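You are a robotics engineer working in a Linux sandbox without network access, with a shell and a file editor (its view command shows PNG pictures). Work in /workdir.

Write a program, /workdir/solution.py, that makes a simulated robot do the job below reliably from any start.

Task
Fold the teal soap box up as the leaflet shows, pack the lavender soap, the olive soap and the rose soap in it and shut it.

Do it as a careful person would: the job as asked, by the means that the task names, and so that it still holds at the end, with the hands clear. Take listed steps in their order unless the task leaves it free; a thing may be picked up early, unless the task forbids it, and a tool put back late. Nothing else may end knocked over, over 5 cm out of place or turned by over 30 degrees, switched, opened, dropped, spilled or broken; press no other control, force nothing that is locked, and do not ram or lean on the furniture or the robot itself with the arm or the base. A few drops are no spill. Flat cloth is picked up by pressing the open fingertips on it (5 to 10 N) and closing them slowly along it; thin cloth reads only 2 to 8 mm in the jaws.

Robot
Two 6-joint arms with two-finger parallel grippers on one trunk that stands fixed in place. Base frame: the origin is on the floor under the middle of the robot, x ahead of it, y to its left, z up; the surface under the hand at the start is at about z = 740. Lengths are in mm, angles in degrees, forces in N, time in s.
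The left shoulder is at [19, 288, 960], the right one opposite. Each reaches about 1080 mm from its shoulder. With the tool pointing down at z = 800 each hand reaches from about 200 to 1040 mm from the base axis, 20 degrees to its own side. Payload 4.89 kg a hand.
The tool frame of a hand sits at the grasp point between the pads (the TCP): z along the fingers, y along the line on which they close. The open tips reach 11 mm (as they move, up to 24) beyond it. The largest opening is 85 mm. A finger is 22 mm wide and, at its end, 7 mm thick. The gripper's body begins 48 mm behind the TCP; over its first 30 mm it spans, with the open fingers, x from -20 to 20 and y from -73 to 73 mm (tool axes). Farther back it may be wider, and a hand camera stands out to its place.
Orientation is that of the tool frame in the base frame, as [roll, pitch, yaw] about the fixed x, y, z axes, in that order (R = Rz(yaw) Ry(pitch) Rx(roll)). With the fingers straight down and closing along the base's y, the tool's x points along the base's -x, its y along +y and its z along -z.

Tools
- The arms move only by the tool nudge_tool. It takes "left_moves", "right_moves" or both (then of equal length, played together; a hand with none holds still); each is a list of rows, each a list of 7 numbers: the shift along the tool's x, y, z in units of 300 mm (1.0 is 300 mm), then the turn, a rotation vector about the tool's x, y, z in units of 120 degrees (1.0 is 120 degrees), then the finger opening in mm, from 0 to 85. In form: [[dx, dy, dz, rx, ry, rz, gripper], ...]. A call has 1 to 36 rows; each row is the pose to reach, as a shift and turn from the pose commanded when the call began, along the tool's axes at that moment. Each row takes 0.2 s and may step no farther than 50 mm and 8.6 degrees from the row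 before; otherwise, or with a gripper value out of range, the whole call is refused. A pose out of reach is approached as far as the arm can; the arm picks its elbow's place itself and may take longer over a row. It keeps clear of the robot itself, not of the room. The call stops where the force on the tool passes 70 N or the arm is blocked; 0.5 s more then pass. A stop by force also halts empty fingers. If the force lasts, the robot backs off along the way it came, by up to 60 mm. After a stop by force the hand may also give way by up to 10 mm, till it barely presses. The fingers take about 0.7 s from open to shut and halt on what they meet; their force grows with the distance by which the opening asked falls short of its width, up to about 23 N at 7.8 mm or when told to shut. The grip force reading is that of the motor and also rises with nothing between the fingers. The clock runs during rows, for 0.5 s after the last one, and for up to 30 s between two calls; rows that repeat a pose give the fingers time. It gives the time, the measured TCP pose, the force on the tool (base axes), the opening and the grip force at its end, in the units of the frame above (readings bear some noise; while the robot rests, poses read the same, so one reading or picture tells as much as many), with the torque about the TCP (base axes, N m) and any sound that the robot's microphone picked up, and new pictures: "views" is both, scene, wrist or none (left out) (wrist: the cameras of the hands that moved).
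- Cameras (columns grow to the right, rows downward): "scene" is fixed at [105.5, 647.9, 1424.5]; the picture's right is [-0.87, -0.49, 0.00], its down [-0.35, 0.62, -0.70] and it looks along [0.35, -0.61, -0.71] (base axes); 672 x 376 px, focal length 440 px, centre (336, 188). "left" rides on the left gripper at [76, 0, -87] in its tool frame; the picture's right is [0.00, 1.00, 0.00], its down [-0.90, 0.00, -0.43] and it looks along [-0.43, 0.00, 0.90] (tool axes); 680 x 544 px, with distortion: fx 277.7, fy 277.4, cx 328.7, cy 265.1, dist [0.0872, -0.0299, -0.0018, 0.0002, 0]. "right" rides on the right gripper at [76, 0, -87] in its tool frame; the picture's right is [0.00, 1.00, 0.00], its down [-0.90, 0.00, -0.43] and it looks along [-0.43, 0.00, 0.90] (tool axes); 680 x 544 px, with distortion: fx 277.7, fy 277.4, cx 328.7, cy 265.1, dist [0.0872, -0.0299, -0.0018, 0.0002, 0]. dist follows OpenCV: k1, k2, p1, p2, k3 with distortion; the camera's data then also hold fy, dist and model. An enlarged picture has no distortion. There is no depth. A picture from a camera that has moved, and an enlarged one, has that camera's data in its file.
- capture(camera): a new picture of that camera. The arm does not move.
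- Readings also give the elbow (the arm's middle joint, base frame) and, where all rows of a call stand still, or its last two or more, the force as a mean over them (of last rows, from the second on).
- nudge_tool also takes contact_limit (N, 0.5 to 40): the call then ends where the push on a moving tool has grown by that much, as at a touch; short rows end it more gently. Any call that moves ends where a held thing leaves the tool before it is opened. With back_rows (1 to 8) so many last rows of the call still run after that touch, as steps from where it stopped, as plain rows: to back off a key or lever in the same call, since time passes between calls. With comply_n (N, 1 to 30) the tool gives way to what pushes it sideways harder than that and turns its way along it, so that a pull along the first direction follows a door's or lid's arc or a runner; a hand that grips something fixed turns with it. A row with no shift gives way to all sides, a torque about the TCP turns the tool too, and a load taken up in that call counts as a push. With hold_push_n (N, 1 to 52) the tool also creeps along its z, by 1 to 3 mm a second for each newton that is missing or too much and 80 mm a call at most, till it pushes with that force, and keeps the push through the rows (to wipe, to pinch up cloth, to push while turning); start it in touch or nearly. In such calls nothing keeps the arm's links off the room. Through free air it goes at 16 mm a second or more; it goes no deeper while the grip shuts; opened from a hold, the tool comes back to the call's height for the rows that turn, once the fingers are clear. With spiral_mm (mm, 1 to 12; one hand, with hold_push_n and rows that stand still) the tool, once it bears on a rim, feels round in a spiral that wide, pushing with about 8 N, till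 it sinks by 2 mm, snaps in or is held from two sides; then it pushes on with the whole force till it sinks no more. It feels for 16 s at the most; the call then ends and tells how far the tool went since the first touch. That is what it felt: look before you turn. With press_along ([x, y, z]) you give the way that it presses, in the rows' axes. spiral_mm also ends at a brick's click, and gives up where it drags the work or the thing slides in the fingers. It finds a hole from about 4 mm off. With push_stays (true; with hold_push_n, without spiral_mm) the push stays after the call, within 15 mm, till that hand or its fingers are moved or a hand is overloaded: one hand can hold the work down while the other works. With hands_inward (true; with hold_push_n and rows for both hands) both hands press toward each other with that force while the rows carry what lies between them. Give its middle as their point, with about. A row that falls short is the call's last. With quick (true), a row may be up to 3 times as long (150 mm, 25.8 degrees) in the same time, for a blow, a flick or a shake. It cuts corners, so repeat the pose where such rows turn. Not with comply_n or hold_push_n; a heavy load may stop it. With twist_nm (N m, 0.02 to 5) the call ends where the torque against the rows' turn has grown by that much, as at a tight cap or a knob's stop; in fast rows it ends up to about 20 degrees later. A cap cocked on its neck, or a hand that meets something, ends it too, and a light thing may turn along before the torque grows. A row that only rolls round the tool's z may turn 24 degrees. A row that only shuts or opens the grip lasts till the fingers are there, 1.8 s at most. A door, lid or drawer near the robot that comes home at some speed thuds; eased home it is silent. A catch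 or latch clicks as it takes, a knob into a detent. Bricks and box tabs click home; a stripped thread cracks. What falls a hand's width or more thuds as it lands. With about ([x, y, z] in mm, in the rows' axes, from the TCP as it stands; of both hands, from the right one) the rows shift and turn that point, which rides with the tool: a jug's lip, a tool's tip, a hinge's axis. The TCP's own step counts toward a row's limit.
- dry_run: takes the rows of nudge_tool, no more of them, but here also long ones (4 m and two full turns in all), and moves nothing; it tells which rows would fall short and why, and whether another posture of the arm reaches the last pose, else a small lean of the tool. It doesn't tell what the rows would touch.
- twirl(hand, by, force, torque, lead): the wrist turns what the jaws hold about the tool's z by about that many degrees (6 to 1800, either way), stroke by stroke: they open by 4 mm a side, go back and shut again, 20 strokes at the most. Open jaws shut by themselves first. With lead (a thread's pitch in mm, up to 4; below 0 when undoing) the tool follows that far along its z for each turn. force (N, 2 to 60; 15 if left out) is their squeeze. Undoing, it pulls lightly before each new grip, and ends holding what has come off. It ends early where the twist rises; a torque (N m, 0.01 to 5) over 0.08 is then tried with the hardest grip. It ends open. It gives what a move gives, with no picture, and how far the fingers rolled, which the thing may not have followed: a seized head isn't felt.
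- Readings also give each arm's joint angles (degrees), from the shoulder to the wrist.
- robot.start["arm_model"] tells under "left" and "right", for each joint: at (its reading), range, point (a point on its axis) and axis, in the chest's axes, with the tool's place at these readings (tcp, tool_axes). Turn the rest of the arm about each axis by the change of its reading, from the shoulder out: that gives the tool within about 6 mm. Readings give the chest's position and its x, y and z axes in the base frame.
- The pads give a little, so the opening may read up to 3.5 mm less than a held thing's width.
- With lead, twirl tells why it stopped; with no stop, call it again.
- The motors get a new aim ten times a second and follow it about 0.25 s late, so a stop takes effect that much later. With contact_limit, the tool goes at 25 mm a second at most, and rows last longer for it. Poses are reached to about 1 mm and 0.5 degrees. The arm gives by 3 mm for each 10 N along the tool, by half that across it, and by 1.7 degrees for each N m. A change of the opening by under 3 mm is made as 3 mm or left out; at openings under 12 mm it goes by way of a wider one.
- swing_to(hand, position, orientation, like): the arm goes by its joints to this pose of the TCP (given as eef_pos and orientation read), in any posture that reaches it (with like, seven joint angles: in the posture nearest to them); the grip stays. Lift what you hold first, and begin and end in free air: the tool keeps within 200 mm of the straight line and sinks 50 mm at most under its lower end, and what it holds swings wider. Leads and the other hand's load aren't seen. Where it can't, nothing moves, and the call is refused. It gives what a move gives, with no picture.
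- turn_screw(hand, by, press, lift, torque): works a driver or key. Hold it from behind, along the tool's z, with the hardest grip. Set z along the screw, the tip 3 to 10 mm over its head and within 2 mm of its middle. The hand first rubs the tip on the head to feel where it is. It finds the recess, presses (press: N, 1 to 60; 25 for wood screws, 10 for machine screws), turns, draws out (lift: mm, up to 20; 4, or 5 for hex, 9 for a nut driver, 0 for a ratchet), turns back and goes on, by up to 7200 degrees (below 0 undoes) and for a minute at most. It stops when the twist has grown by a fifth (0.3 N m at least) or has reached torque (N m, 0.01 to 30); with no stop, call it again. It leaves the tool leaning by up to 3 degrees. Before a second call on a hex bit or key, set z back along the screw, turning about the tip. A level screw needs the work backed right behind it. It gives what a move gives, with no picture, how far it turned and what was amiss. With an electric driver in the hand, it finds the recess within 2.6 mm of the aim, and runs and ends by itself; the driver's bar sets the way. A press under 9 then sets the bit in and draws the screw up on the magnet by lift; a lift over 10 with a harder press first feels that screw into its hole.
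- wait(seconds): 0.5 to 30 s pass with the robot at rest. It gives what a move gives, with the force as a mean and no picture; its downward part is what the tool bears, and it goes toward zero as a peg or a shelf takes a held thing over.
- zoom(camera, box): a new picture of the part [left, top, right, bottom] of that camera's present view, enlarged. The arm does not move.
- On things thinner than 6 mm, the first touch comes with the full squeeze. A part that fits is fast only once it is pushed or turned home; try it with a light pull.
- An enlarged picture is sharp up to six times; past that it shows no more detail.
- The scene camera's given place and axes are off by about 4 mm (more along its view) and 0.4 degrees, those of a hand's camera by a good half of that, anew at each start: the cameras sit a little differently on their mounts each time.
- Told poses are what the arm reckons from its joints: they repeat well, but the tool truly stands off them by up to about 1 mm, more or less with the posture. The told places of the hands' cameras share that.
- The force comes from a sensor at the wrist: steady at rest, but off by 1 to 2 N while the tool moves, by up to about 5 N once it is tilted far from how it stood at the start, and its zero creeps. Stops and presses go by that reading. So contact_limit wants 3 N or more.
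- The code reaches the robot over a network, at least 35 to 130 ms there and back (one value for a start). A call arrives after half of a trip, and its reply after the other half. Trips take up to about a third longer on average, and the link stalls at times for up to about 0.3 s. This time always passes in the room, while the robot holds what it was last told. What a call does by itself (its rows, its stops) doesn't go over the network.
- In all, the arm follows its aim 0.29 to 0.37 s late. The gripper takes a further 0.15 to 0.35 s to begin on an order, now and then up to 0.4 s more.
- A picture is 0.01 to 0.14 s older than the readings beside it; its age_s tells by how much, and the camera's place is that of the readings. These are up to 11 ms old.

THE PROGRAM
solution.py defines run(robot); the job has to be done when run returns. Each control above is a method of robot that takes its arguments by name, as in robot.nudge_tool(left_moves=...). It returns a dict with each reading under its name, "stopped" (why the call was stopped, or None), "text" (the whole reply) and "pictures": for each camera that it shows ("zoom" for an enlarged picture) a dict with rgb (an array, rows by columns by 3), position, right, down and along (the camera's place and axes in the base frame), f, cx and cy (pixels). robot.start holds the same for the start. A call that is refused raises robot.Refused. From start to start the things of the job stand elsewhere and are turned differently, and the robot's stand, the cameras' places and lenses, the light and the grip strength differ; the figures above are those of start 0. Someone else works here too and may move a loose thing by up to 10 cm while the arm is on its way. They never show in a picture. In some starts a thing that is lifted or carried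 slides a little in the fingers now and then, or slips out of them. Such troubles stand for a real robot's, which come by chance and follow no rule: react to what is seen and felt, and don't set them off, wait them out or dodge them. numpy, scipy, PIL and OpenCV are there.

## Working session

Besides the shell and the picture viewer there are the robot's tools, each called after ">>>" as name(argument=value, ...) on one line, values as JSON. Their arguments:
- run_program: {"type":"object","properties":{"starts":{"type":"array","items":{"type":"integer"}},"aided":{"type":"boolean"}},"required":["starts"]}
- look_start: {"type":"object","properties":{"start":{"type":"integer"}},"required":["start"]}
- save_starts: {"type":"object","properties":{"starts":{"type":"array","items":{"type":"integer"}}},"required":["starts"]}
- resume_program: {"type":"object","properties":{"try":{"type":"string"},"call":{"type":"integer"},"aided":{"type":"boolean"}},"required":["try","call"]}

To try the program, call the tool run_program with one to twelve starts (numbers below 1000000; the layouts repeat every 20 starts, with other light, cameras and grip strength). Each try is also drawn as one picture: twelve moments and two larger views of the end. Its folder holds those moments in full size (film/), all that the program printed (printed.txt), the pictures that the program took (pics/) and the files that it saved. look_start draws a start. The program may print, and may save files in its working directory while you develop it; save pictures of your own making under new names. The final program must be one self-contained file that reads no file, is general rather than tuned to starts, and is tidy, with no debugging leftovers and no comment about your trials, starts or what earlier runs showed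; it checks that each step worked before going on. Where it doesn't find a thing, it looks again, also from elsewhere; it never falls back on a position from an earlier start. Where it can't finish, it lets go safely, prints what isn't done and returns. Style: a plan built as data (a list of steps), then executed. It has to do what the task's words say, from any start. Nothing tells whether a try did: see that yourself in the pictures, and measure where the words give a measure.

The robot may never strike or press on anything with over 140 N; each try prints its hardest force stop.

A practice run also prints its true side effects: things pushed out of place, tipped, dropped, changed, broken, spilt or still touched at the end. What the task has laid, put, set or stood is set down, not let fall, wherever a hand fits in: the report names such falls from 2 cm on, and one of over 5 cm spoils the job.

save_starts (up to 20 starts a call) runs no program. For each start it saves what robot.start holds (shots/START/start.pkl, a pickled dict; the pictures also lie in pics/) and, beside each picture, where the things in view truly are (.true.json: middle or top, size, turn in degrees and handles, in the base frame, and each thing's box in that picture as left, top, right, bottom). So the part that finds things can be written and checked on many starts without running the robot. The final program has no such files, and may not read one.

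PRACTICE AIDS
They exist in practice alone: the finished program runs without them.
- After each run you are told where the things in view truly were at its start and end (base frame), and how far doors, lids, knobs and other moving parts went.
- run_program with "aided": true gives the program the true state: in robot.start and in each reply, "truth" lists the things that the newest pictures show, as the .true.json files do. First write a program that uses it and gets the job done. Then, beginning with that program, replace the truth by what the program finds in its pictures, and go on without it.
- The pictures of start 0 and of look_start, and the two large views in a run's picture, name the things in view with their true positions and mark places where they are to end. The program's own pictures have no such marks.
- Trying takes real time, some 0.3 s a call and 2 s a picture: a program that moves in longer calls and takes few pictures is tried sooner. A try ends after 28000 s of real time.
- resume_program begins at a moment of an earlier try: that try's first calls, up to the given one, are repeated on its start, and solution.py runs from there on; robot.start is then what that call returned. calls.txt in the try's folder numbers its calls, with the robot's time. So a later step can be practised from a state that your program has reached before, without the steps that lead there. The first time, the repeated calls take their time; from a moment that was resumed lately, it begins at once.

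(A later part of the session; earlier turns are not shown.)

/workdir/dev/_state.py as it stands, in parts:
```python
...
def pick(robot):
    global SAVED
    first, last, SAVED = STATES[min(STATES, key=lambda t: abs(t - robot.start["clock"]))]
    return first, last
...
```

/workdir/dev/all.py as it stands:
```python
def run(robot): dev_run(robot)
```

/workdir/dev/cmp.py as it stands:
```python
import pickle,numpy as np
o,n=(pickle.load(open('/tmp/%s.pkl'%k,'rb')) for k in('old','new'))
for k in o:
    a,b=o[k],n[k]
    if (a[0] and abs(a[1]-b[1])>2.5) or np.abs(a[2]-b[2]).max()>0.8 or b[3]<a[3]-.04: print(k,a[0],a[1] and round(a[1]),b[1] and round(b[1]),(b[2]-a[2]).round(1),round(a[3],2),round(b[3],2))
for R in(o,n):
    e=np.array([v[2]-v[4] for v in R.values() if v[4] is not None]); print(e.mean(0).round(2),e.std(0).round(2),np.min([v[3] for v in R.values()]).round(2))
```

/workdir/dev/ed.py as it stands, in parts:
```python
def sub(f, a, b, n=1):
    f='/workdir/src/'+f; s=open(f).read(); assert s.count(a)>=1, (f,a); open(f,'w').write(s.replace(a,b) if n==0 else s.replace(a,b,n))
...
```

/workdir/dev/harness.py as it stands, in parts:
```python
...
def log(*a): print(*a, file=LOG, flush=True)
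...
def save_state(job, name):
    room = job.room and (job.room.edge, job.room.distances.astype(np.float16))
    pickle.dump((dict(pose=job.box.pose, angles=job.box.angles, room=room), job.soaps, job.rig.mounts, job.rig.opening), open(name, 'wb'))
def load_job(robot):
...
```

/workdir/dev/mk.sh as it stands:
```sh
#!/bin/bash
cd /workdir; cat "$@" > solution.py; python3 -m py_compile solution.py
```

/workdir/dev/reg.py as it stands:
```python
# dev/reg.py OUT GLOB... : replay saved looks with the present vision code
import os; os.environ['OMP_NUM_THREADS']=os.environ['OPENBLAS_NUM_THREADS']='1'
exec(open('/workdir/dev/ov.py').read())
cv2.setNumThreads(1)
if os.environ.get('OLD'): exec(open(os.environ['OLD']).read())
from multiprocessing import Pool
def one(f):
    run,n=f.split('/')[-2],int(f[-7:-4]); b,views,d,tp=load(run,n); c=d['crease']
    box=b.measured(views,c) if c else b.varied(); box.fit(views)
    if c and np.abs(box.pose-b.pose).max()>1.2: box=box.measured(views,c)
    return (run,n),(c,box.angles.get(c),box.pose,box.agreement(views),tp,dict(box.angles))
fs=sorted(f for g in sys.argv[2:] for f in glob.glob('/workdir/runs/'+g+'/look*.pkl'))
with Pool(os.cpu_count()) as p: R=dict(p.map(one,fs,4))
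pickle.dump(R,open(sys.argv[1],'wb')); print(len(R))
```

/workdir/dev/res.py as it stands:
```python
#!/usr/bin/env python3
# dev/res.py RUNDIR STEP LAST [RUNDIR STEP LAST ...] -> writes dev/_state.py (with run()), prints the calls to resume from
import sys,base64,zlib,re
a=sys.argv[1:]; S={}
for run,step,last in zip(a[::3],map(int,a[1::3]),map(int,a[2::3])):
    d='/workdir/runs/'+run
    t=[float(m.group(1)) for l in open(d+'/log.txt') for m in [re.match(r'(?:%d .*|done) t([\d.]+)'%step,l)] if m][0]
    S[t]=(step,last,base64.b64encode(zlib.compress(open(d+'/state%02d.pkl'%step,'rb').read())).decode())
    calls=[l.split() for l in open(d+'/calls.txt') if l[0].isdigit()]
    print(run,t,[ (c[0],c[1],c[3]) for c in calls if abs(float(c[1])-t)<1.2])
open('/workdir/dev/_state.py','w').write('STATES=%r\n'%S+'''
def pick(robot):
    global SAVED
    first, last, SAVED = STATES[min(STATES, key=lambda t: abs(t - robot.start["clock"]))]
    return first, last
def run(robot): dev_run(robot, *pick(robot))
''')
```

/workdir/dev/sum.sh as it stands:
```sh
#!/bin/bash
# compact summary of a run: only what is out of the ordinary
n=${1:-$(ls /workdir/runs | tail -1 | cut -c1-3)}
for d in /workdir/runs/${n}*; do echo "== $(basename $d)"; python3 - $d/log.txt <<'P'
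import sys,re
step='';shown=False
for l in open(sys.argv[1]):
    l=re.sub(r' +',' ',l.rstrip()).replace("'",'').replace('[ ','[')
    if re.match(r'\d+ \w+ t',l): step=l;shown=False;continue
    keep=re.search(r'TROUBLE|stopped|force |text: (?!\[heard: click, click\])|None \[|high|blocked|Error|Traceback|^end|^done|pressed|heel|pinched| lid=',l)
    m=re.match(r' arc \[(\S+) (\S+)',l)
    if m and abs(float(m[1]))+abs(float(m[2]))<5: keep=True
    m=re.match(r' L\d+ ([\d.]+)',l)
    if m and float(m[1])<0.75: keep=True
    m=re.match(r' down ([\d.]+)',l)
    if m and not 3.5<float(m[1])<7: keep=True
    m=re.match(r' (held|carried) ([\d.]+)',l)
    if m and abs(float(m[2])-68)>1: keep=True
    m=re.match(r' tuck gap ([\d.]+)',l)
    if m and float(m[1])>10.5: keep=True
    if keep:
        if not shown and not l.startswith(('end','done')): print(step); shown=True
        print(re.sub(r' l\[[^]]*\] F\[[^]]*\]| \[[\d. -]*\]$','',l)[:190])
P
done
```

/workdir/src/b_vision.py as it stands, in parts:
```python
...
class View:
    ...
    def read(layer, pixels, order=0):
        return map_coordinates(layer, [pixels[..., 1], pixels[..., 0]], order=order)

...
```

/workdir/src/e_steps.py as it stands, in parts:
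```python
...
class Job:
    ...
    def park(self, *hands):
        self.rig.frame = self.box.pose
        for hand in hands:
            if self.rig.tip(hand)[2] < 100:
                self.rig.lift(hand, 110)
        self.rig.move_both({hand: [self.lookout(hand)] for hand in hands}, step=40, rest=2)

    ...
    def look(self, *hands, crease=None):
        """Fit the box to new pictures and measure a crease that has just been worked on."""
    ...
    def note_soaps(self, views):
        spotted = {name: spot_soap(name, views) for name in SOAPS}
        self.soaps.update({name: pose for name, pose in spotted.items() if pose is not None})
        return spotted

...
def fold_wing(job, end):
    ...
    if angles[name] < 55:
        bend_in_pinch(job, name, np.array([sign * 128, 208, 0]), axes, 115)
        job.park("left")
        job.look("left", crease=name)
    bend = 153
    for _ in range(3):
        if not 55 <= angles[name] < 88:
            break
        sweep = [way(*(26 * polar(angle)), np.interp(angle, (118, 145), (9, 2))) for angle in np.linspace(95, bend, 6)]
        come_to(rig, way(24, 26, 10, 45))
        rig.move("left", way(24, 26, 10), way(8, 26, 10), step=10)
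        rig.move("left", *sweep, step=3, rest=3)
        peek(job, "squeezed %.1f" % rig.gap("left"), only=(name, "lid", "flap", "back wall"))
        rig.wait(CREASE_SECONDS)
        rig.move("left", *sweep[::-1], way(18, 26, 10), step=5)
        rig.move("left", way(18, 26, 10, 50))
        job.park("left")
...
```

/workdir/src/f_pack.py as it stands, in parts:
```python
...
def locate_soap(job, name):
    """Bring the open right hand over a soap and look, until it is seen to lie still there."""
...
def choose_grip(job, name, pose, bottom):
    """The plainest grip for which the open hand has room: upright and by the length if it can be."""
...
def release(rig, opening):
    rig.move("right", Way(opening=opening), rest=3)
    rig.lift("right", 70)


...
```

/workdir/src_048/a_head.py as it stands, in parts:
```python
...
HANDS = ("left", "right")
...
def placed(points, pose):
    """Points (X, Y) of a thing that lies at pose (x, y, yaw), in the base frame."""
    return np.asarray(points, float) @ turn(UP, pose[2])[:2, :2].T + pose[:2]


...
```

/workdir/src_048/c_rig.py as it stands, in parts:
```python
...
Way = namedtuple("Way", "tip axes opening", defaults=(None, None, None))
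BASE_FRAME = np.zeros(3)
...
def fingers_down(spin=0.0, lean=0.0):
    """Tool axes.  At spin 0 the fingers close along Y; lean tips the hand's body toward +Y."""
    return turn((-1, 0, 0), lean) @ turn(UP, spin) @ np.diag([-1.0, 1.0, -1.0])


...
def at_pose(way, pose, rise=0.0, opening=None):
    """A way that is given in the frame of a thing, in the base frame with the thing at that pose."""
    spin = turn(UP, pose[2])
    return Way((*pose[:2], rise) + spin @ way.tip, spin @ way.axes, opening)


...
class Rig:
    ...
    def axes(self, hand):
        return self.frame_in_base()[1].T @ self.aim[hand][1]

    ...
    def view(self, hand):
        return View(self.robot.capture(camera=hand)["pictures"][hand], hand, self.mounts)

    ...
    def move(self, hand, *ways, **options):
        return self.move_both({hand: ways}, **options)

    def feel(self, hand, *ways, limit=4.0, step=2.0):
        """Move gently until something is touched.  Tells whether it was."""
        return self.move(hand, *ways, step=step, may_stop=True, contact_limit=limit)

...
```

```bash
cd /workdir && sed -n '/^13 /,/^14 /p' runs/055_start98/log.txt | cut -c1-200; awk '$2>593 && $2<700' runs/055_start98/calls.txt | cut -c1-170 | head -40; dev/sum.sh 055 | grep -v "^ *heel\|pinched\|^end" | head -70
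```

```text
13 fold_wing t593.2
    grip 2.7 l[128.6 165.6 100.1] F[ 1.  -0.6  0.9] r[ -0.  -15.2   6.8] F[-6.7 -7.3 41.6] {'fw': -0.0, 'lid': None, 'flap': None, 'bw': 45.8} [437. 129.]
    bent 3.2 l[ 83.9 145.9 119.3] F[-1.2 -1.3  1. ] r[  0.2 -15.1   6.8] F[-6.2 -6.9 41.4] {'fw': 113.1, 'lid': 2.0, 'flap': 1.3, 'bw': 44.1} [438. 129.]
  L43 0.94 fw=67/0.0 
    squeezed 6.8 l[ 83.4 167.5 107.6] F[ 4.5 -0.6  0.3] r[  0.6 -14.8   6.9] F[-5.2 -5.3 41.2] {'fw': 153.3, 'lid': 0.6, 'flap': 1.3, 'bw': 45.2} [438. 129.]
  L44 0.93 fw=88/0.0 
    squeezed 14.8 l[ 82.6 171.6 103.1] F[ 5.  -0.5  0. ] r[  0.4 -14.8   7. ] F[-4.6 -4.3 41.2] {'fw': 155.7, 'lid': 0.0, 'flap': 1.3, 'bw': 43.3} [438. 129.]
  L45 0.93 fw=91/0.0 
14 fold_wing t697.5
221 593.2 s nudge_tool
222 593.3 s capture
223 593.5 s capture
224 596.7 s nudge_tool
225 601.3 s nudge_tool
226 604.0 s nudge_tool
227 604.1 s capture
228 608.8 s nudge_tool
229 610.6 s nudge_tool
230 613.0 s nudge_tool
231 613.1 s capture
232 618.8 s nudge_tool
233 620.0 s nudge_tool
234 620.1 s capture
235 628.7 s wait
236 632.0 s nudge_tool
237 634.0 s nudge_tool
238 635.4 s nudge_tool
239 637.6 s nudge_tool
240 637.8 s capture
241 643.0 s nudge_tool
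242 645.2 s nudge_tool
243 649.5 s nudge_tool
244 649.6 s capture
245 658.3 s wait
246 661.5 s nudge_tool
247 662.7 s nudge_tool
248 667.1 s nudge_tool
249 667.2 s capture
250 672.5 s nudge_tool
251 674.7 s nudge_tool
252 679.6 s nudge_tool
253 679.8 s capture
254 688.5 s wait
255 691.9 s nudge_tool
256 693.1 s nudge_tool
257 697.5 s nudge_tool
258 697.6 s capture
== 055_start80
8 raise_front_wall t322.3
9 tuck_inner_wall t408.1
16 pack t770.7
 down 7.318741695749736
 down 8.91805514232567
17 pack t840.2
 down 1.6183984211289726
18 pack t884.0
 down 3.1182839943965064
20 shut t959.2
 pressed r[-0.1 -44.1 46.4] F[0.8 0.5 -0.8] {lid: 93.8, flap: 85.8, bw: None}
 L86 0.96 lid=90/93.8
done t1037.7
== 055_start83
8 raise_front_wall t327.5
9 tuck_inner_wall t412.2
15 crease_flap t714.3
TROUBLE the flap rests at 109 degrees
16 pack t779.7
 down 7.21894194264064
17 pack t822.7
 held 60.0
 down 1.9180551423256702
20 shut t977.2
 pressed r[0.4 -44.6 46.5] F[-0. -1. 2.6] {lid: 93.4, flap: 86.1, bw: None}
 L90 0.95 lid=90/93.5
done t1059.2
== 055_start84
8 raise_front_wall t323.6
9 tuck_inner_wall t408.1
16 pack t780.4
 down 8.719199388737593
17 pack t822.6
 down 10.51805514232558
20 shut t941.2
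 pressed r[0.7 -44.9 46.6] F[-0.2 -1.3 1.2] {lid: 93.0, flap: 86.5, bw: None}
 L83 0.95 lid=90/93.0
done t1021.7
== 055_start90
8 raise_front_wall t304.4
9 tuck_inner_wall t386.0
15 crease_flap t694.8
TROUBLE the flap rests at 88 degrees
TROUBLE the flap rests at 99 degrees
TROUBLE the flap rests at 106 degrees
TROUBLE the flap rests at 118 degrees
== 055_start91
8 raise_front_wall t313.1
9 tuck_inner_wall t396.4
15 crease_flap t725.8
TROUBLE the flap rests at 104 degrees
TROUBLE the flap rests at 114 degrees
TROUBLE the flap rests at 114 degrees
16 pack t819.5
 down 8.318484239196096
20 shut t977.7
 pressed r[-0.1 -44.1 47. ] F[0.2 0.1 1.1] {lid: 93.1, flap: 86.4, bw: None}
 L100 0.89 lid=89/93.1
done t1055.5
== 055_start93
8 raise_front_wall t326.9
9 tuck_inner_wall t413.3
15 crease_flap t790.6
TROUBLE the flap rests at 89 degrees
TROUBLE the flap rests at 114 degrees
TROUBLE the flap rests at 91 degrees
TROUBLE the flap rests at 114 degrees
== 055_start95
8 raise_front_wall t315.3
```

```bash
cd /workdir && cat > /tmp/e5.py <<'E'
exec(open('/workdir/dev/ed.py').read())
sub('e_steps.py','for angle in np.linspace(95, bend, 6)]','for angle in np.linspace(115, bend, 4)]')
E
python3 /tmp/e5.py
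for f in runs/0{3,4,5}*/log.txt; do grep -H "carried\|held \| high\|blocked" $f; done | awk '{g=$3; if ($2=="carried" && (g<66||g>70)) print; else if ($2=="high"||$2=="blocked") print; else if ($2=="held" && (g<66||g>70)) print}' | cut -c1-220; echo; cat runs/0{3,4,5}*/log.txt | grep -c carried; grep -h -i "slip\|slid\|thud" runs/0{3,4,5}*/printed.txt | sort | uniq -c; for d in runs/048*; do echo -n "$(tail -1 $d/calls.txt | cut -c1-14) | "; done
```

```text
runs/035_start0/log.txt:   high [539.7  98.4  45.4]
runs/035_start0/log.txt:   held 44.0 [-0.3 -0.  -0.5]
runs/035_start0/log.txt:   carried 44.0 [-0.2  0.4 -0.9] [508.3 151.8  12.9] None
runs/040_start22/log.txt:   carried 59.3 [ 0.3 -0.2  0. ] [477.6 -33.6  21.8] stopped in row 6 (right hand): the held thing left the tool; the commanded pose is now the measured one
runs/040_start22/log.txt:   carried 60.1 [-0.1  0.2  0. ] [606.4   9.7  32.8] stopped in row 9 (right hand): the held thing left the tool; the commanded pose is now the measured one
runs/047_start47/log.txt:   held 60.0 [0.5 0.3 0.3]
runs/055_start83/log.txt:   held 60.0 [0.1 0.  0.5]

72
      1 raise the back wall: the fingertips slip off the panel's edge
371 990.5 s ca | 365 968.4 s ca | 384 1015.0 s c | 399 1028.5 s c | 383 1007.5 s c | 372 967.4 s ca | 391 1003.4 s c | 360 965.7 s ca | 372 982.5 s ca | 371 934.3 s ca | 
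```

```bash
cd /workdir && dev/mk.sh src/*.py dev/harness.py dev/all.py
```

```text
(no output)
```

>>> run_program(starts=[22,110,113,101,106,107,109,114], aided=true)

```text
start 22: the program ran to its end; ended at 1028 s after 412 calls; force stops 0; side effects: none; picture: runs/056_start22/film.png
truly, at the start (base frame, mm): teal soap box middle [582.0, 191.0, 741.0], turned -32.0 degrees; lavender soap middle [459.0, -95.0, 749.0], turned 18.0 degrees; teal soap box inside top [583.0, 192.0, 743.0], turned -32.0 degrees; olive soap middle [609.0, -99.0, 749.0], turned 163.0 degrees; rose soap middle [745.0, -104.0, 749.0], turned 99.0 degrees; teal soap box back wall middle [632.0, 271.0, 741.0], turned to -0.0 degrees (shut 90.0, open 0.0); teal soap box right side middle [687.0, 125.0, 741.0], turned to 0.0 degrees (shut 90.0, open 0.0); teal soap box right back ear middle [737.0, 204.0, 741.0], turned to 0.0 degrees (shut 90.0, open 0.0); teal soap box front wall middle [532.0, 111.0, 741.0], turned to -0.0 degrees (shut 90.0, open 0.0); teal soap box lid middle [680.0, 346.0, 741.0], turned to -0.0 degrees (shut 90.0, open 0.0); teal soap box left side middle [477.0, 257.0, 741.0], turned to 0.0 degrees (shut 90.0, open 0.0); teal soap box left back ear middle [527.0, 336.0, 741.0], turned to 0.0 degrees (shut 90.0, open 0.0); teal soap box wall top middle [518.0, 89.0, 741.0], turned to -0.0 degrees (shut 90.0, open 0.0); teal soap box right lid wing middle [778.0, 288.0, 741.0], turned to 0.0 degrees (shut 90.0, open 0.0); teal soap box right front ear middle [636.0, 43.0, 741.0], turned to -0.0 degrees (shut 90.0, open 0.0); teal soap box inner wall middle [505.0, 68.0, 741.0], turned to 0.0 degrees (shut 90.0, open 0.0)
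truly, at the end (base frame, mm): teal soap box wall top middle [561.0, 70.0, 786.0], turned to 91.5 degrees (shut 90.0, open 0.0); teal soap box front wall middle [560.0, 67.0, 764.0], turned to 89.3 degrees (shut 90.0, open 0.0); teal soap box inner wall middle [561.0, 74.0, 764.0], turned to 87.6 degrees (shut 90.0, open 0.0); teal soap box lid flap middle [562.0, 79.0, 766.0], turned to 85.9 degrees (shut 90.0, open 0.0); teal soap box lid middle [571.0, 145.0, 785.0], turned to 93.6 degrees (shut 90.0, open 0.0); teal soap box right lid wing middle [668.0, 129.0, 768.0], turned to 88.5 degrees (shut 90.0, open 0.0); teal soap box right side middle [671.0, 124.0, 764.0], turned to 89.7 degrees (shut 90.0, open 0.0); teal soap box left side middle [470.0, 153.0, 764.0], turned to 90.2 degrees (shut 90.0, open 0.0); teal soap box back wall middle [581.0, 210.0, 764.0], turned to 87.2 degrees (shut 90.0, open 0.0); box leaflet middle [944.0, 181.0, 873.0], turned -93.0 degrees
truly, parts that move: teal soap box back wall turns from 90 (shut) to 0 (open) degrees: -0 at the start, -0.1 to 90.6 on the way, 87.2 at the end; teal soap box right side turns from 90 (shut) to 0 (open) degrees: 0 at the start, 0 to 145.9 on the way, 89.7 at the end; teal soap box right back ear turns from 90 (shut) to 0 (open) degrees: 0 at the start, -27.4 to 155.7 on the way, 89.6 at the end; teal soap box front wall turns from 90 (shut) to 0 (open) degrees: -0 at the start, -0 to 90.8 on the way, 89.3 at the end; teal soap box lid turns from 90 (shut) to 0 (open) degrees: -0 at the start, -0.7 to 93.6 on the way, 93.6 at the end; teal soap box left side turns from 90 (shut) to 0 (open) degrees: 0 at the start, 0 to 146.5 on the way, 90.2 at the end; teal soap box left back ear turns from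 90 (shut) to 0 (open) degrees: 0 at the start, -27.9 to 155.1 on the way, 89.4 at the end; teal soap box wall top turns from 90 (shut) to 0 (open) degrees: -0 at the start, -0 to 98 on the way, 91.5 at the end

start 110: the program ran to its end; ended at 1003 s after 404 calls; force stops 0; side effects: none; picture: runs/056_start110/film.png
truly, at the start (base frame, mm): teal soap box middle [445.0, -35.0, 741.0], turned 0.0 degrees; lavender soap middle [360.0, -290.0, 749.0], turned 50.0 degrees; teal soap box inside top [445.0, -33.0, 743.0], turned 0.0 degrees; olive soap middle [611.0, -320.0, 749.0], turned 108.0 degrees; rose soap middle [611.0, -222.0, 749.0], turned -158.0 degrees; teal soap box right side middle [570.0, -36.0, 741.0], turned to 0.0 degrees (shut 90.0, open 0.0); teal soap box right back ear middle [570.0, 58.0, 741.0], turned to 0.0 degrees (shut 90.0, open 0.0); box leaflet middle [745.0, 173.0, 873.0], turned -97.0 degrees; teal soap box right lid wing middle [561.0, 151.0, 741.0], turned to 0.0 degrees (shut 90.0, open 0.0); teal soap box right front ear middle [569.0, -132.0, 741.0], turned to -0.0 degrees (shut 90.0, open 0.0); teal soap box back wall middle [446.0, 60.0, 741.0], turned to -0.0 degrees (shut 90.0, open 0.0); teal soap box lid middle [447.0, 149.0, 741.0], turned to -0.0 degrees (shut 90.0, open 0.0); teal soap box front wall middle [445.0, -129.0, 741.0], turned to -0.0 degrees (shut 90.0, open 0.0); teal soap box wall top middle [444.0, -155.0, 741.0], turned to -0.0 degrees (shut 90.0, open 0.0); teal soap box inner wall middle [444.0, -180.0, 741.0], turned to 0.0 degrees (shut 90.0, open 0.0); teal soap box lid flap middle [448.0, 233.0, 741.0], turned to 0.0 degrees (shut 90.0, open 0.0)
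truly, at the end (base frame, mm): teal soap box wall top middle [414.0, 86.0, 787.0], turned to 88.2 degrees (shut 90.0, open 0.0); teal soap box front wall middle [413.0, 83.0, 764.0], turned to 89.3 degrees (shut 90.0, open 0.0); teal soap box lid flap middle [416.0, 94.0, 767.0], turned to 86.1 degrees (shut 90.0, open 0.0); teal soap box inner wall middle [415.0, 90.0, 765.0], turned to 90.9 degrees (shut 90.0, open 0.0); teal soap box lid middle [433.0, 159.0, 786.0], turned to 93.4 degrees (shut 90.0, open 0.0); teal soap box right lid wing middle [526.0, 132.0, 769.0], turned to 91.6 degrees (shut 90.0, open 0.0); teal soap box left lid wing middle [339.0, 182.0, 769.0], turned to 91.5 degrees (shut 90.0, open 0.0); teal soap box right side middle [529.0, 126.0, 764.0], turned to 89.9 degrees (shut 90.0, open 0.0); teal soap box left side middle [333.0, 179.0, 764.0], turned to 89.9 degrees (shut 90.0, open 0.0); teal soap box back wall middle [450.0, 223.0, 764.0], turned to 87.2 degrees (shut 90.0, open 0.0); box leaflet middle [745.0, 173.0, 873.0], turned -97.0 degrees
truly, parts that move: teal soap box right side turns from 90 (shut) to 0 (open) degrees: 0 at the start, 0 to 147.1 on the way, 89.9 at the end; teal soap box right back ear turns from 90 (shut) to 0 (open) degrees: 0 at the start, -29.9 to 154.8 on the way, 89.4 at the end; teal soap box right lid wing turns from 90 (shut) to 0 (open) degrees: 0 at the start, 0 to 154 on the way, 91.6 at the end; teal soap box right front ear turns from 90 (shut) to 0 (open) degrees: -0 at the start, -30 to 153.5 on the way, 89.6 at the end; teal soap box back wall turns from 90 (shut) to 0 (open) degrees: -0 at the start, -0.2 to 90.6 on the way, 87.2 at the end; teal soap box lid turns from 90 (shut) to 0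 (open) degrees: -0 at the start, -0.1 to 93.4 on the way, 93.4 at the end; teal soap box front wall turns from 90 (shut) to 0 (open) degrees: -0 at the start, -0 to 90.6 on the way, 89.3 at the end; teal soap box wall top turns from 90 (shut) to 0 (open) degrees: -0 at the start, -0 to 98.1 on the way, 88.2 at the end

start 113: the program ran to its end; ended at 1032 s after 410 calls; force stops 0; side effects: none; picture: runs/056_start113/film.png
truly, at the start (base frame, mm): teal soap box middle [361.0, 157.0, 741.0], turned -19.0 degrees; lavender soap middle [344.0, -122.0, 749.0], turned 81.0 degrees; teal soap box inside top [361.0, 159.0, 743.0], turned -19.0 degrees; olive soap middle [328.0, -266.0, 749.0], turned -106.0 degrees; rose soap middle [539.0, -142.0, 749.0], turned 172.0 degrees; box leaflet middle [724.0, 51.0, 873.0], turned -88.0 degrees; teal soap box right back ear middle [509.0, 204.0, 741.0], turned to 0.0 degrees (shut 90.0, open 0.0); teal soap box right lid wing middle [530.0, 295.0, 741.0], turned to 0.0 degrees (shut 90.0, open 0.0); teal soap box right side middle [478.0, 116.0, 741.0], turned to 0.0 degrees (shut 90.0, open 0.0); teal soap box lid middle [422.0, 330.0, 741.0], turned to 0.0 degrees (shut 90.0, open 0.0); teal soap box back wall middle [392.0, 246.0, 741.0], turned to -0.0 degrees (shut 90.0, open 0.0); teal soap box right front ear middle [446.0, 25.0, 741.0], turned to -0.0 degrees (shut 90.0, open 0.0); teal soap box lid flap middle [450.0, 410.0, 741.0], turned to 0.0 degrees (shut 90.0, open 0.0)
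truly, at the end (base frame, mm): teal soap box wall top middle [483.0, 85.0, 787.0], turned to 90.0 degrees (shut 90.0, open 0.0); teal soap box front wall middle [482.0, 82.0, 764.0], turned to 89.3 degrees (shut 90.0, open 0.0); teal soap box lid flap middle [484.0, 93.0, 768.0], turned to 86.4 degrees (shut 90.0, open 0.0); teal soap box inner wall middle [483.0, 89.0, 764.0], turned to 89.1 degrees (shut 90.0, open 0.0); teal soap box lid middle [491.0, 160.0, 786.0], turned to 93.1 degrees (shut 90.0, open 0.0); teal soap box right lid wing middle [587.0, 147.0, 769.0], turned to 91.0 degrees (shut 90.0, open 0.0); teal soap box left side middle [389.0, 164.0, 764.0], turned to 90.0 degrees (shut 90.0, open 0.0); teal soap box right side middle [591.0, 142.0, 764.0], turned to 89.2 degrees (shut 90.0, open 0.0); box leaflet middle [724.0, 51.0, 873.0], turned -88.0 degrees; teal soap box back wall middle [498.0, 225.0, 764.0], turned to 87.2 degrees (shut 90.0, open 0.0)
truly, parts that move: teal soap box right back ear turns from 90 (shut) to 0 (open) degrees: 0 at the start, -27.9 to 154.7 on the way, 89.3 at the end; teal soap box right lid wing turns from 90 (shut) to 0 (open) degrees: 0 at the start, -0.2 to 155.1 on the way, 91 at the end; teal soap box right side turns from 90 (shut) to 0 (open) degrees: 0 at the start, 0 to 146.6 on the way, 89.2 at the end; teal soap box lid turns from 90 (shut) to 0 (open) degrees: 0 at the start, -0.2 to 93.1 on the way, 93.1 at the end; teal soap box back wall turns from 90 (shut) to 0 (open) degrees: -0 at the start, -0.2 to 90.6 on the way, 87.2 at the end; teal soap box right front ear turns from 90 (shut) to 0 (open) degrees: -0 at the start, -27.9 to 156.3 on the way, 89.6 at the end; teal soap box lid flap turns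 from 90 (shut) to 0 (open) degrees: 0 at the start, 0 to 105.2 on the way, 86.4 at the end; teal soap box inner wall turns from 90 (shut) to 0 (open) degrees: 0 at the start, 0 to 108.3 on the way, 89.1 at the end

start 101: the program ran to its end; ended at 997 s after 393 calls; force stops 0; side effects: none; picture: runs/056_start101/film.png
truly, at the start (base frame, mm): teal soap box middle [602.0, 140.0, 741.0], turned -2.0 degrees; lavender soap middle [445.0, -235.0, 749.0], turned -113.0 degrees; teal soap box inside top [602.0, 141.0, 743.0], turned -2.0 degrees; olive soap middle [505.0, -77.0, 749.0], turned 75.0 degrees; rose soap middle [629.0, -114.0, 749.0], turned 95.0 degrees; teal soap box lid middle [609.0, 323.0, 741.0], turned to -0.0 degrees (shut 90.0, open 0.0); teal soap box back wall middle [605.0, 234.0, 741.0], turned to -0.0 degrees (shut 90.0, open 0.0); teal soap box left lid wing middle [495.0, 330.0, 741.0], turned to 0.0 degrees (shut 90.0, open 0.0); teal soap box lid flap middle [612.0, 407.0, 741.0], turned to 0.0 degrees (shut 90.0, open 0.0); teal soap box left back ear middle [481.0, 238.0, 741.0], turned to 0.0 degrees (shut 90.0, open 0.0); teal soap box right lid wing middle [723.0, 321.0, 741.0], turned to 0.0 degrees (shut 90.0, open 0.0); teal soap box right back ear middle [729.0, 229.0, 741.0], turned to 0.0 degrees (shut 90.0, open 0.0); teal soap box left side middle [478.0, 144.0, 741.0], turned to 0.0 degrees (shut 90.0, open 0.0); teal soap box right side middle [726.0, 135.0, 741.0], turned to 0.0 degrees (shut 90.0, open 0.0); teal soap box front wall middle [599.0, 45.0, 741.0], turned to -0.0 degrees (shut 90.0, open 0.0); teal soap box inner wall middle [597.0, -6.0, 741.0], turned to 0.0 degrees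 (shut 90.0, open 0.0)
truly, at the end (base frame, mm): teal soap box wall top middle [593.0, 95.0, 787.0], turned to 88.5 degrees (shut 90.0, open 0.0); teal soap box front wall middle [593.0, 92.0, 764.0], turned to 89.3 degrees (shut 90.0, open 0.0); teal soap box lid flap middle [594.0, 103.0, 767.0], turned to 86.1 degrees (shut 90.0, open 0.0); teal soap box inner wall middle [593.0, 99.0, 765.0], turned to 90.5 degrees (shut 90.0, open 0.0); teal soap box lid middle [595.0, 171.0, 786.0], turned to 93.4 degrees (shut 90.0, open 0.0); teal soap box left lid wing middle [499.0, 171.0, 769.0], turned to 91.5 degrees (shut 90.0, open 0.0); teal soap box left side middle [494.0, 166.0, 764.0], turned to 89.9 degrees (shut 90.0, open 0.0); teal soap box right side middle [697.0, 161.0, 764.0], turned to 89.7 degrees (shut 90.0, open 0.0); teal soap box back wall middle [597.0, 236.0, 764.0], turned to 87.2 degrees (shut 90.0, open 0.0); box leaflet middle [906.0, 167.0, 873.0], turned -87.0 degrees
truly, parts that move: teal soap box lid turns from 90 (shut) to 0 (open) degrees: -0 at the start, -0.4 to 93.4 on the way, 93.4 at the end; teal soap box back wall turns from 90 (shut) to 0 (open) degrees: -0 at the start, -0 to 90.6 on the way, 87.2 at the end; teal soap box left lid wing turns from 90 (shut) to 0 (open) degrees: 0 at the start, -0.3 to 154.1 on the way, 91.5 at the end; teal soap box lid flap turns from 90 (shut) to 0 (open) degrees: 0 at the start, -0.1 to 103.2 on the way, 86.1 at the end; teal soap box left back ear turns from 90 (shut) to 0 (open) degrees: 0 at the start, -26.7 to 155.7 on the way, 89.6 at the end; teal soap box right lid wing turns from 90 (shut) to 0 (open) degrees: 0 at the start, -0.1 to 156.3 on the way, 92.9 at the end; teal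 soap box right back ear turns from 90 (shut) to 0 (open) degrees: 0 at the start, -27.9 to 154.1 on the way, 89.4 at the end; teal soap box left side turns from 90 (shut) to 0 (open) degrees: 0 at the start, 0 to 145.6 on the way, 89.9 at the end

start 106: the program ran to its end; ended at 969 s after 401 calls; force stops 0; side effects: none; picture: runs/056_start106/film.png
truly, at the start (base frame, mm): teal soap box middle [522.0, 85.0, 741.0], turned -18.0 degrees; lavender soap middle [437.0, -147.0, 749.0], turned 102.0 degrees; teal soap box inside top [522.0, 87.0, 743.0], turned -18.0 degrees; olive soap middle [412.0, -274.0, 749.0], turned -109.0 degrees; rose soap middle [636.0, -92.0, 749.0], turned 17.0 degrees; teal soap box back wall middle [550.0, 175.0, 741.0], turned to -0.0 degrees (shut 90.0, open 0.0); teal soap box right back ear middle [668.0, 136.0, 741.0], turned to 0.0 degrees (shut 90.0, open 0.0); teal soap box right side middle [640.0, 47.0, 741.0], turned to 0.0 degrees (shut 90.0, open 0.0); teal soap box lid middle [578.0, 260.0, 741.0], turned to -0.0 degrees (shut 90.0, open 0.0); teal soap box right lid wing middle [687.0, 228.0, 741.0], turned to 0.0 degrees (shut 90.0, open 0.0); teal soap box left back ear middle [432.0, 212.0, 741.0], turned to 0.0 degrees (shut 90.0, open 0.0); teal soap box front wall middle [493.0, -5.0, 741.0], turned to -0.0 degrees (shut 90.0, open 0.0); teal soap box left side middle [403.0, 123.0, 741.0], turned to 0.0 degrees (shut 90.0, open 0.0); teal soap box right front ear middle [610.0, -45.0, 741.0], turned to -0.0 degrees (shut 90.0, open 0.0); box leaflet middle [828.0, 243.0, 873.0], turned -103.0 degrees; teal soap box wall top middle [485.0, -29.0, 741.0], turned to -0.0 degrees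 (shut 90.0, open 0.0)
truly, at the end (base frame, mm): teal soap box wall top middle [492.0, 53.0, 786.0], turned to 92.3 degrees (shut 90.0, open 0.0); teal soap box front wall middle [492.0, 49.0, 764.0], turned to 89.4 degrees (shut 90.0, open 0.0); teal soap box lid flap middle [493.0, 61.0, 767.0], turned to 86.3 degrees (shut 90.0, open 0.0); teal soap box inner wall middle [493.0, 56.0, 764.0], turned to 86.8 degrees (shut 90.0, open 0.0); teal soap box lid middle [501.0, 128.0, 786.0], turned to 93.2 degrees (shut 90.0, open 0.0); teal soap box right lid wing middle [597.0, 114.0, 769.0], turned to 91.5 degrees (shut 90.0, open 0.0); teal soap box left lid wing middle [405.0, 137.0, 769.0], turned to 91.8 degrees (shut 90.0, open 0.0); teal soap box right side middle [601.0, 109.0, 764.0], turned to 89.5 degrees (shut 90.0, open 0.0); teal soap box left side middle [400.0, 133.0, 764.0], turned to 89.9 degrees (shut 90.0, open 0.0); teal soap box back wall middle [509.0, 193.0, 764.0], turned to 87.2 degrees (shut 90.0, open 0.0); box leaflet middle [828.0, 243.0, 873.0], turned -103.0 degrees
truly, parts that move: teal soap box back wall turns from 90 (shut) to 0 (open) degrees: -0 at the start, -0.4 to 90.6 on the way, 87.2 at the end; teal soap box right back ear turns from 90 (shut) to 0 (open) degrees: 0 at the start, -27.9 to 154.2 on the way, 89.3 at the end; teal soap box right side turns from 90 (shut) to 0 (open) degrees: 0 at the start, 0 to 146.4 on the way, 89.5 at the end; teal soap box lid turns from 90 (shut) to 0 (open) degrees: -0 at the start, -0.4 to 93.2 on the way, 93.2 at the end; teal soap box right lid wing turns from 90 (shut) to 0 (open) degrees: 0 at the start, -0.1 to 154.1 on the way, 91.5 at the end; teal soap box left back ear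 turns from 90 (shut) to 0 (open) degrees: 0 at the start, -27.9 to 153.5 on the way, 89.4 at the end; teal soap box front wall turns from 90 (shut) to 0 (open) degrees: -0 at the start, -0 to 90.7 on the way, 89.4 at the end; teal soap box left side turns from 90 (shut) to 0 (open) degrees: 0 at the start, 0 to 146.6 on the way, 89.9 at the end

start 107: the program ran to its end; ended at 988 s after 392 calls; force stops 0; side effects: none; picture: runs/056_start107/film.png
truly, at the start (base frame, mm): teal soap box middle [501.0, 14.0, 741.0], turned -14.0 degrees; lavender soap middle [393.0, -211.0, 749.0], turned -126.0 degrees; teal soap box inside top [501.0, 16.0, 743.0], turned -14.0 degrees; olive soap middle [491.0, -248.0, 749.0], turned 126.0 degrees; rose soap middle [630.0, -223.0, 749.0], turned 150.0 degrees; teal soap box back wall middle [523.0, 106.0, 741.0], turned to -0.0 degrees (shut 90.0, open 0.0); teal soap box lid middle [544.0, 192.0, 741.0], turned to -0.0 degrees (shut 90.0, open 0.0); teal soap box right lid wing middle [656.0, 168.0, 741.0], turned to 0.0 degrees (shut 90.0, open 0.0); teal soap box right back ear middle [643.0, 76.0, 741.0], turned to 0.0 degrees (shut 90.0, open 0.0); teal soap box left lid wing middle [434.0, 222.0, 741.0], turned to 0.0 degrees (shut 90.0, open 0.0); teal soap box lid flap middle [564.0, 274.0, 741.0], turned to 0.0 degrees (shut 90.0, open 0.0); teal soap box left back ear middle [403.0, 134.0, 741.0], turned to 0.0 degrees (shut 90.0, open 0.0); teal soap box right side middle [622.0, -15.0, 741.0], turned to 0.0 degrees (shut 90.0, open 0.0); teal soap box left side middle [380.0, 43.0, 741.0], turned to 0.0 degrees (shut 90.0, open 0.0); teal soap box front wall middle [479.0,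 -78.0, 741.0], turned to -0.0 degrees (shut 90.0, open 0.0); teal soap box wall top middle [473.0, -103.0, 741.0], turned to -0.0 degrees (shut 90.0, open 0.0)
truly, at the end (base frame, mm): teal soap box wall top middle [489.0, -19.0, 787.0], turned to 88.5 degrees (shut 90.0, open 0.0); teal soap box front wall middle [489.0, -23.0, 764.0], turned to 89.3 degrees (shut 90.0, open 0.0); teal soap box inner wall middle [490.0, -16.0, 765.0], turned to 90.6 degrees (shut 90.0, open 0.0); teal soap box lid flap middle [491.0, -11.0, 765.0], turned to 85.6 degrees (shut 90.0, open 0.0); teal soap box lid middle [504.0, 55.0, 785.0], turned to 94.0 degrees (shut 90.0, open 0.0); teal soap box left lid wing middle [408.0, 71.0, 768.0], turned to 91.5 degrees (shut 90.0, open 0.0); teal soap box right side middle [602.0, 29.0, 764.0], turned to 89.5 degrees (shut 90.0, open 0.0); teal soap box left side middle [403.0, 67.0, 764.0], turned to 90.6 degrees (shut 90.0, open 0.0); teal soap box back wall middle [516.0, 119.0, 764.0], turned to 87.3 degrees (shut 90.0, open 0.0); box leaflet middle [811.0, -71.0, 873.0], turned -91.0 degrees
truly, parts that move: teal soap box back wall turns from 90 (shut) to 0 (open) degrees: -0 at the start, -0 to 90.6 on the way, 87.3 at the end; teal soap box lid turns from 90 (shut) to 0 (open) degrees: -0 at the start, -0.3 to 94 on the way, 94 at the end; teal soap box right lid wing turns from 90 (shut) to 0 (open) degrees: 0 at the start, -0.3 to 154.4 on the way, 91.7 at the end; teal soap box right back ear turns from 90 (shut) to 0 (open) degrees: 0 at the start, -27.9 to 155.2 on the way, 89.3 at the end; teal soap box left lid wing turns from 90 (shut) to 0 (open) degrees: 0 at the start, -0.3 to 154.4 on the way, 91.5 at the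 end; teal soap box lid flap turns from 90 (shut) to 0 (open) degrees: 0 at the start, 0 to 103.9 on the way, 85.6 at the end; teal soap box left back ear turns from 90 (shut) to 0 (open) degrees: 0 at the start, -41.2 to 155.3 on the way, 89.4 at the end; teal soap box right side turns from 90 (shut) to 0 (open) degrees: 0 at the start, 0 to 146.5 on the way, 89.5 at the end

start 109: the program ran to its end; ended at 986 s after 394 calls; force stops 0; side effects: none; picture: runs/056_start109/film.png
truly, at the start (base frame, mm): teal soap box middle [447.0, 84.0, 741.0], turned -20.0 degrees; lavender soap middle [610.0, -258.0, 749.0], turned 93.0 degrees; teal soap box inside top [448.0, 86.0, 743.0], turned -20.0 degrees; olive soap middle [509.0, -173.0, 749.0], turned 67.0 degrees; rose soap middle [681.0, -165.0, 749.0], turned 139.0 degrees; teal soap box lid middle [508.0, 257.0, 741.0], turned to -0.0 degrees (shut 90.0, open 0.0); teal soap box back wall middle [479.0, 173.0, 741.0], turned to -0.0 degrees (shut 90.0, open 0.0); teal soap box right lid wing middle [617.0, 221.0, 741.0], turned to 0.0 degrees (shut 90.0, open 0.0); teal soap box right back ear middle [595.0, 131.0, 741.0], turned to 0.0 degrees (shut 90.0, open 0.0); teal soap box lid flap middle [537.0, 337.0, 741.0], turned to 0.0 degrees (shut 90.0, open 0.0); teal soap box left lid wing middle [402.0, 298.0, 741.0], turned to 0.0 degrees (shut 90.0, open 0.0); teal soap box left back ear middle [362.0, 214.0, 741.0], turned to 0.0 degrees (shut 90.0, open 0.0); teal soap box right side middle [564.0, 43.0, 741.0], turned to 0.0 degrees (shut 90.0, open 0.0); teal soap box left side middle [330.0, 126.0, 741.0], turned to 0.0 degrees (shut 90.0, open 0.0); teal soap box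 front wall middle [416.0, -5.0, 741.0], turned to -0.0 degrees (shut 90.0, open 0.0); teal soap box right front ear middle [532.0, -49.0, 741.0], turned to -0.0 degrees (shut 90.0, open 0.0)
truly, at the end (base frame, mm): teal soap box middle [507.0, 114.0, 741.0], turned -7.0 degrees; teal soap box wall top middle [498.0, 46.0, 787.0], turned to 90.5 degrees (shut 90.0, open 0.0); teal soap box front wall middle [498.0, 43.0, 764.0], turned to 89.3 degrees (shut 90.0, open 0.0); teal soap box inner wall middle [499.0, 50.0, 764.0], turned to 88.6 degrees (shut 90.0, open 0.0); teal soap box lid flap middle [499.0, 54.0, 766.0], turned to 86.4 degrees (shut 90.0, open 0.0); teal soap box lid middle [508.0, 121.0, 785.0], turned to 93.3 degrees (shut 90.0, open 0.0); teal soap box left lid wing middle [412.0, 131.0, 768.0], turned to 92.1 degrees (shut 90.0, open 0.0); teal soap box right side middle [608.0, 101.0, 764.0], turned to 89.3 degrees (shut 90.0, open 0.0); teal soap box left side middle [406.0, 127.0, 764.0], turned to 90.1 degrees (shut 90.0, open 0.0); teal soap box back wall middle [516.0, 186.0, 764.0], turned to 87.6 degrees (shut 90.0, open 0.0); box leaflet middle [904.0, 2.0, 873.0], turned -90.0 degrees
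truly, parts that move: teal soap box lid turns from 90 (shut) to 0 (open) degrees: -0 at the start, -0.1 to 93.3 on the way, 93.3 at the end; teal soap box back wall turns from 90 (shut) to 0 (open) degrees: -0 at the start, -0.1 to 90.6 on the way, 87.6 at the end; teal soap box right lid wing turns from 90 (shut) to 0 (open) degrees: 0 at the start, -0.1 to 157.1 on the way, 93.6 at the end; teal soap box right back ear turns from 90 (shut) to 0 (open) degrees: 0 at the start, -29 to 154.4 on the way, 89.4 at the end; teal soap box lid flap turns from 90 (shut) to 0 (open) degrees: 0 at the start, 0 to 107.5 on the way, 86.4 at the end; teal soap box left lid wing turns from 90 (shut) to 0 (open) degrees: 0 at the start, -0.2 to 157.1 on the way, 92.1 at the end; teal soap box left back ear turns from 90 (shut) to 0 (open) degrees: 0 at the start, -28.4 to 155.7 on the way, 91 at the end; teal soap box right side turns from 90 (shut) to 0 (open) degrees: 0 at the start, 0 to 146.9 on the way, 89.3 at the end

start 114: the program ran to its end; ended at 1021 s after 420 calls; force stops 0; side effects: none; picture: runs/056_start114/film.png
truly, at the start (base frame, mm): teal soap box middle [576.0, 82.0, 741.0], turned -3.0 degrees; lavender soap middle [392.0, -198.0, 749.0], turned -109.0 degrees; teal soap box inside top [576.0, 84.0, 743.0], turned -3.0 degrees; olive soap middle [625.0, -177.0, 749.0], turned 68.0 degrees; rose soap middle [312.0, -84.0, 749.0], turned -157.0 degrees; teal soap box right lid wing middle [699.0, 263.0, 741.0], turned to 0.0 degrees (shut 90.0, open 0.0); teal soap box lid middle [585.0, 265.0, 741.0], turned to 0.0 degrees (shut 90.0, open 0.0); teal soap box right back ear middle [704.0, 170.0, 741.0], turned to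 0.0 degrees (shut 90.0, open 0.0); box leaflet middle [858.0, 99.0, 873.0], turned -89.0 degrees; teal soap box lid flap middle [589.0, 350.0, 741.0], turned to 0.0 degrees (shut 90.0, open 0.0); teal soap box back wall middle [580.0, 176.0, 741.0], turned to -0.0 degrees (shut 90.0, open 0.0); teal soap box right side middle [700.0, 76.0, 741.0], turned to 0.0 degrees (shut 90.0, open 0.0); teal soap box left lid wing middle [471.0, 274.0, 741.0], turned to 0.0 degrees (shut 90.0, open 0.0); teal soap box left back ear middle [457.0, 182.0, 741.0], turned to 0.0 degrees (shut 90.0, open 0.0); teal soap box inner wall middle [568.0, -63.0, 741.0], turned to 0.0 degrees (shut 90.0, open 0.0); teal soap box right front ear middle [695.0, -21.0, 741.0], turned to -0.0 degrees (shut 90.0, open 0.0)
truly, at the end (base frame, mm): teal soap box wall top middle [541.0, 12.0, 787.0], turned to 87.7 degrees (shut 90.0, open 0.0); teal soap box front wall middle [541.0, 9.0, 764.0], turned to 89.3 degrees (shut 90.0, open 0.0); teal soap box inner wall middle [541.0, 16.0, 765.0], turned to 91.4 degrees (shut 90.0, open 0.0); teal soap box lid flap middle [542.0, 20.0, 767.0], turned to 86.1 degrees (shut 90.0, open 0.0); teal soap box lid middle [547.0, 87.0, 786.0], turned to 93.5 degrees (shut 90.0, open 0.0); teal soap box left lid wing middle [451.0, 93.0, 769.0], turned to 91.8 degrees (shut 90.0, open 0.0); teal soap box left side middle [446.0, 89.0, 764.0], turned to 89.8 degrees (shut 90.0, open 0.0); teal soap box right side middle [648.0, 72.0, 764.0], turned to 89.5 degrees (shut 90.0, open 0.0); teal soap box back wall middle [553.0, 153.0, 764.0], turned to 87.2 degrees (shut 90.0, open 0.0); box leaflet middle [858.0, 99.0, 873.0], turned -89.0 degrees
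truly, parts that move: teal soap box right lid wing turns from 90 (shut) to 0 (open) degrees: 0 at the start, -0.1 to 160.2 on the way, 95.2 at the end; teal soap box lid turns from 90 (shut) to 0 (open) degrees: 0 at the start, -0.4 to 93.5 on the way, 93.5 at the end; teal soap box right back ear turns from 90 (shut) to 0 (open) degrees: 0 at the start, -27.9 to 154.4 on the way, 89.3 at the end; teal soap box lid flap turns from 90 (shut) to 0 (open) degrees: 0 at the start, 0 to 103.9 on the way, 86.1 at the end; teal soap box back wall turns from 90 (shut) to 0 (open) degrees: -0 at the start, -0.1 to 90.6 on the way, 87.2 at the end; teal soap box right side turns from 90 (shut) to 0 (open) degrees: 0 at the start, 0 to 146.5 on the way, 89.5 at the end; teal soap box left lid wing turns from 90 (shut) to 0 (open) degrees: 0 at the start, 0 to 154.5 on the way, 91.8 at the end; teal soap box left back ear turns from 90 (shut) to 0 (open) degrees: 0 at the start, -25.6 to 154.9 on the way, 89.4 at the end
```

```bash
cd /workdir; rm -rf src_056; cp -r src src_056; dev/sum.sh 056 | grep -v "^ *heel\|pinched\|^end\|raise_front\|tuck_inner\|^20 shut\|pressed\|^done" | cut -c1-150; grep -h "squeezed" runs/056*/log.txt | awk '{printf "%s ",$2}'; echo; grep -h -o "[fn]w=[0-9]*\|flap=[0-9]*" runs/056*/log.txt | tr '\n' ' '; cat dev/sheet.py
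```

```text
== 056_start101
 L81 0.92 lid=90/93.4
== 056_start106
 L83 0.92 lid=90/93.2
== 056_start107
 L81 0.88 e[1.7 -0.6 0.2] lid=90/94.0
== 056_start109
17 pack t789.5
 down 3.3180551423256475
 L81 0.92 lid=90/93.3
== 056_start110
17 pack t802.6
 down 9.418140961961171
 L83 0.93 lid=90/93.4
== 056_start113
17 pack t831.8
 down 3.3181981754145227
 L85 0.92 lid=90/93.1
== 056_start114
16 pack t733.6
 held 60.4
 L93 0.87 lid=90/93.5
== 056_start22
 L86 0.88 e[2.3 0.5 0.1] lid=90/93.6
13.1 14.0 14.5 14.0 13.7 14.4 12.0 14.8 14.1 14.3 13.6 11.3 11.2 13.6 14.8 13.3 14.0 
fw=68 fw=94 nw=68 nw=93 flap=51 fw=68 fw=93 nw=69 nw=93 flap=51 fw=67 fw=93 nw=69 nw=93 flap=50 fw=68 fw=95 nw=69 nw=94 flap=51 fw=69 fw=93 nw=68 nw=93 flap=51 fw=68 fw=92 nw=68 nw=97 flap=51 fw=69 fw=97 nw=69 nw=94 flap=51 fw=68 fw=88 fw=89 nw=68 nw=94 flap=49 import sys,glob,os
from PIL import Image,ImageDraw
ds=sorted(glob.glob('/workdir/runs/%s_*'%sys.argv[1]))
W,H=272,150
im=Image.new('RGB',(W*4,H*((len(ds)+1)//2)))
for i,d in enumerate(ds):
    r=sorted(glob.glob(d+'/pics/*_right.png'))
    for k,f in enumerate((r[-3],r[-1])):
        t=Image.open(f).convert('RGB').crop((70,20,610,320)).resize((W,H)); ImageDraw.Draw(t).text((3,3),d[-2:],fill='red')
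        im.paste(t,(W*(2*(i%2)+k),H*(i//2)))
im.save('/tmp/sheet.png')
```

```bash
cd /workdir && python3 dev/res.py 056_start101 16 20 && cat > dev/drop.py <<'E'
def drop(job, name, x, y, spin=0):
    rig, box = job.rig, job.box
    job.park("right"); job.note_soaps(job.look(*HANDS))
    pose = locate_soap(job, name); grip = choose_grip(job, name, pose, 0)
    facing = np.degrees(np.arctan2(-grip.axes[1, 0], -grip.axes[0, 0]))
    goal = np.array([*placed((x, y), box.pose), spin + pose[2] + (box.pose[2] - pose[2] - facing + 180) % 360 - 180])
    rig.frame = BASE_FRAME
    rig.move("right", at_pose(grip, pose, 100, grip.span + 13), at_pose(grip, pose, 55), step=35)
    rig.feel("right", at_pose(grip, pose, 1), limit=6, step=5)
    rig.move("right", at_pose(grip, pose, opening=grip.span - 8), rest=5)
    rig.move("right", at_pose(grip, pose, 70), at_pose(grip, goal, 70), rest=2, may_stop=True)
    job.soaps[name] = goal; release(rig, 80)
E
cat > dev/drop1.py <<'E'
def run(robot):
    pick(robot); job = load_job(robot); rig = job.rig
    for name, x, y in (("lavender", -57, -55), ("olive", 5, -88), ("rose", 60, -42)): drop(job, name, x, y)
    log("dropped t%.1f" % rig.reply["clock"]); save_state(job, "state30.pkl")
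    job.park(*HANDS); V = [rig.view(h) for h in HANDS]
    for x, y, z in ((0, -60, 140), (-70, -20, 140), (70, -20, 140)):
        rig.move("right", Way((x, y, z), fingers_down(), 82), rest=2); V.append(rig.view("right"))
    pickle.dump(([(v.hand, v.lens, v.true) for v in V], rig.mounts, job.box.pose), open("views.pkl", "wb"))
    log({n: t for n, t in V[2].true[2].items() if n.endswith("soap")})
E
dev/mk.sh src/*.py dev/harness.py dev/_state.py dev/drop.py dev/drop1.py
```

```text
056_start101 755.0 [('285', '755.0', 'nudge_tool'), ('286', '755.1', 'capture'), ('287', '755.3', 'capture')]
```

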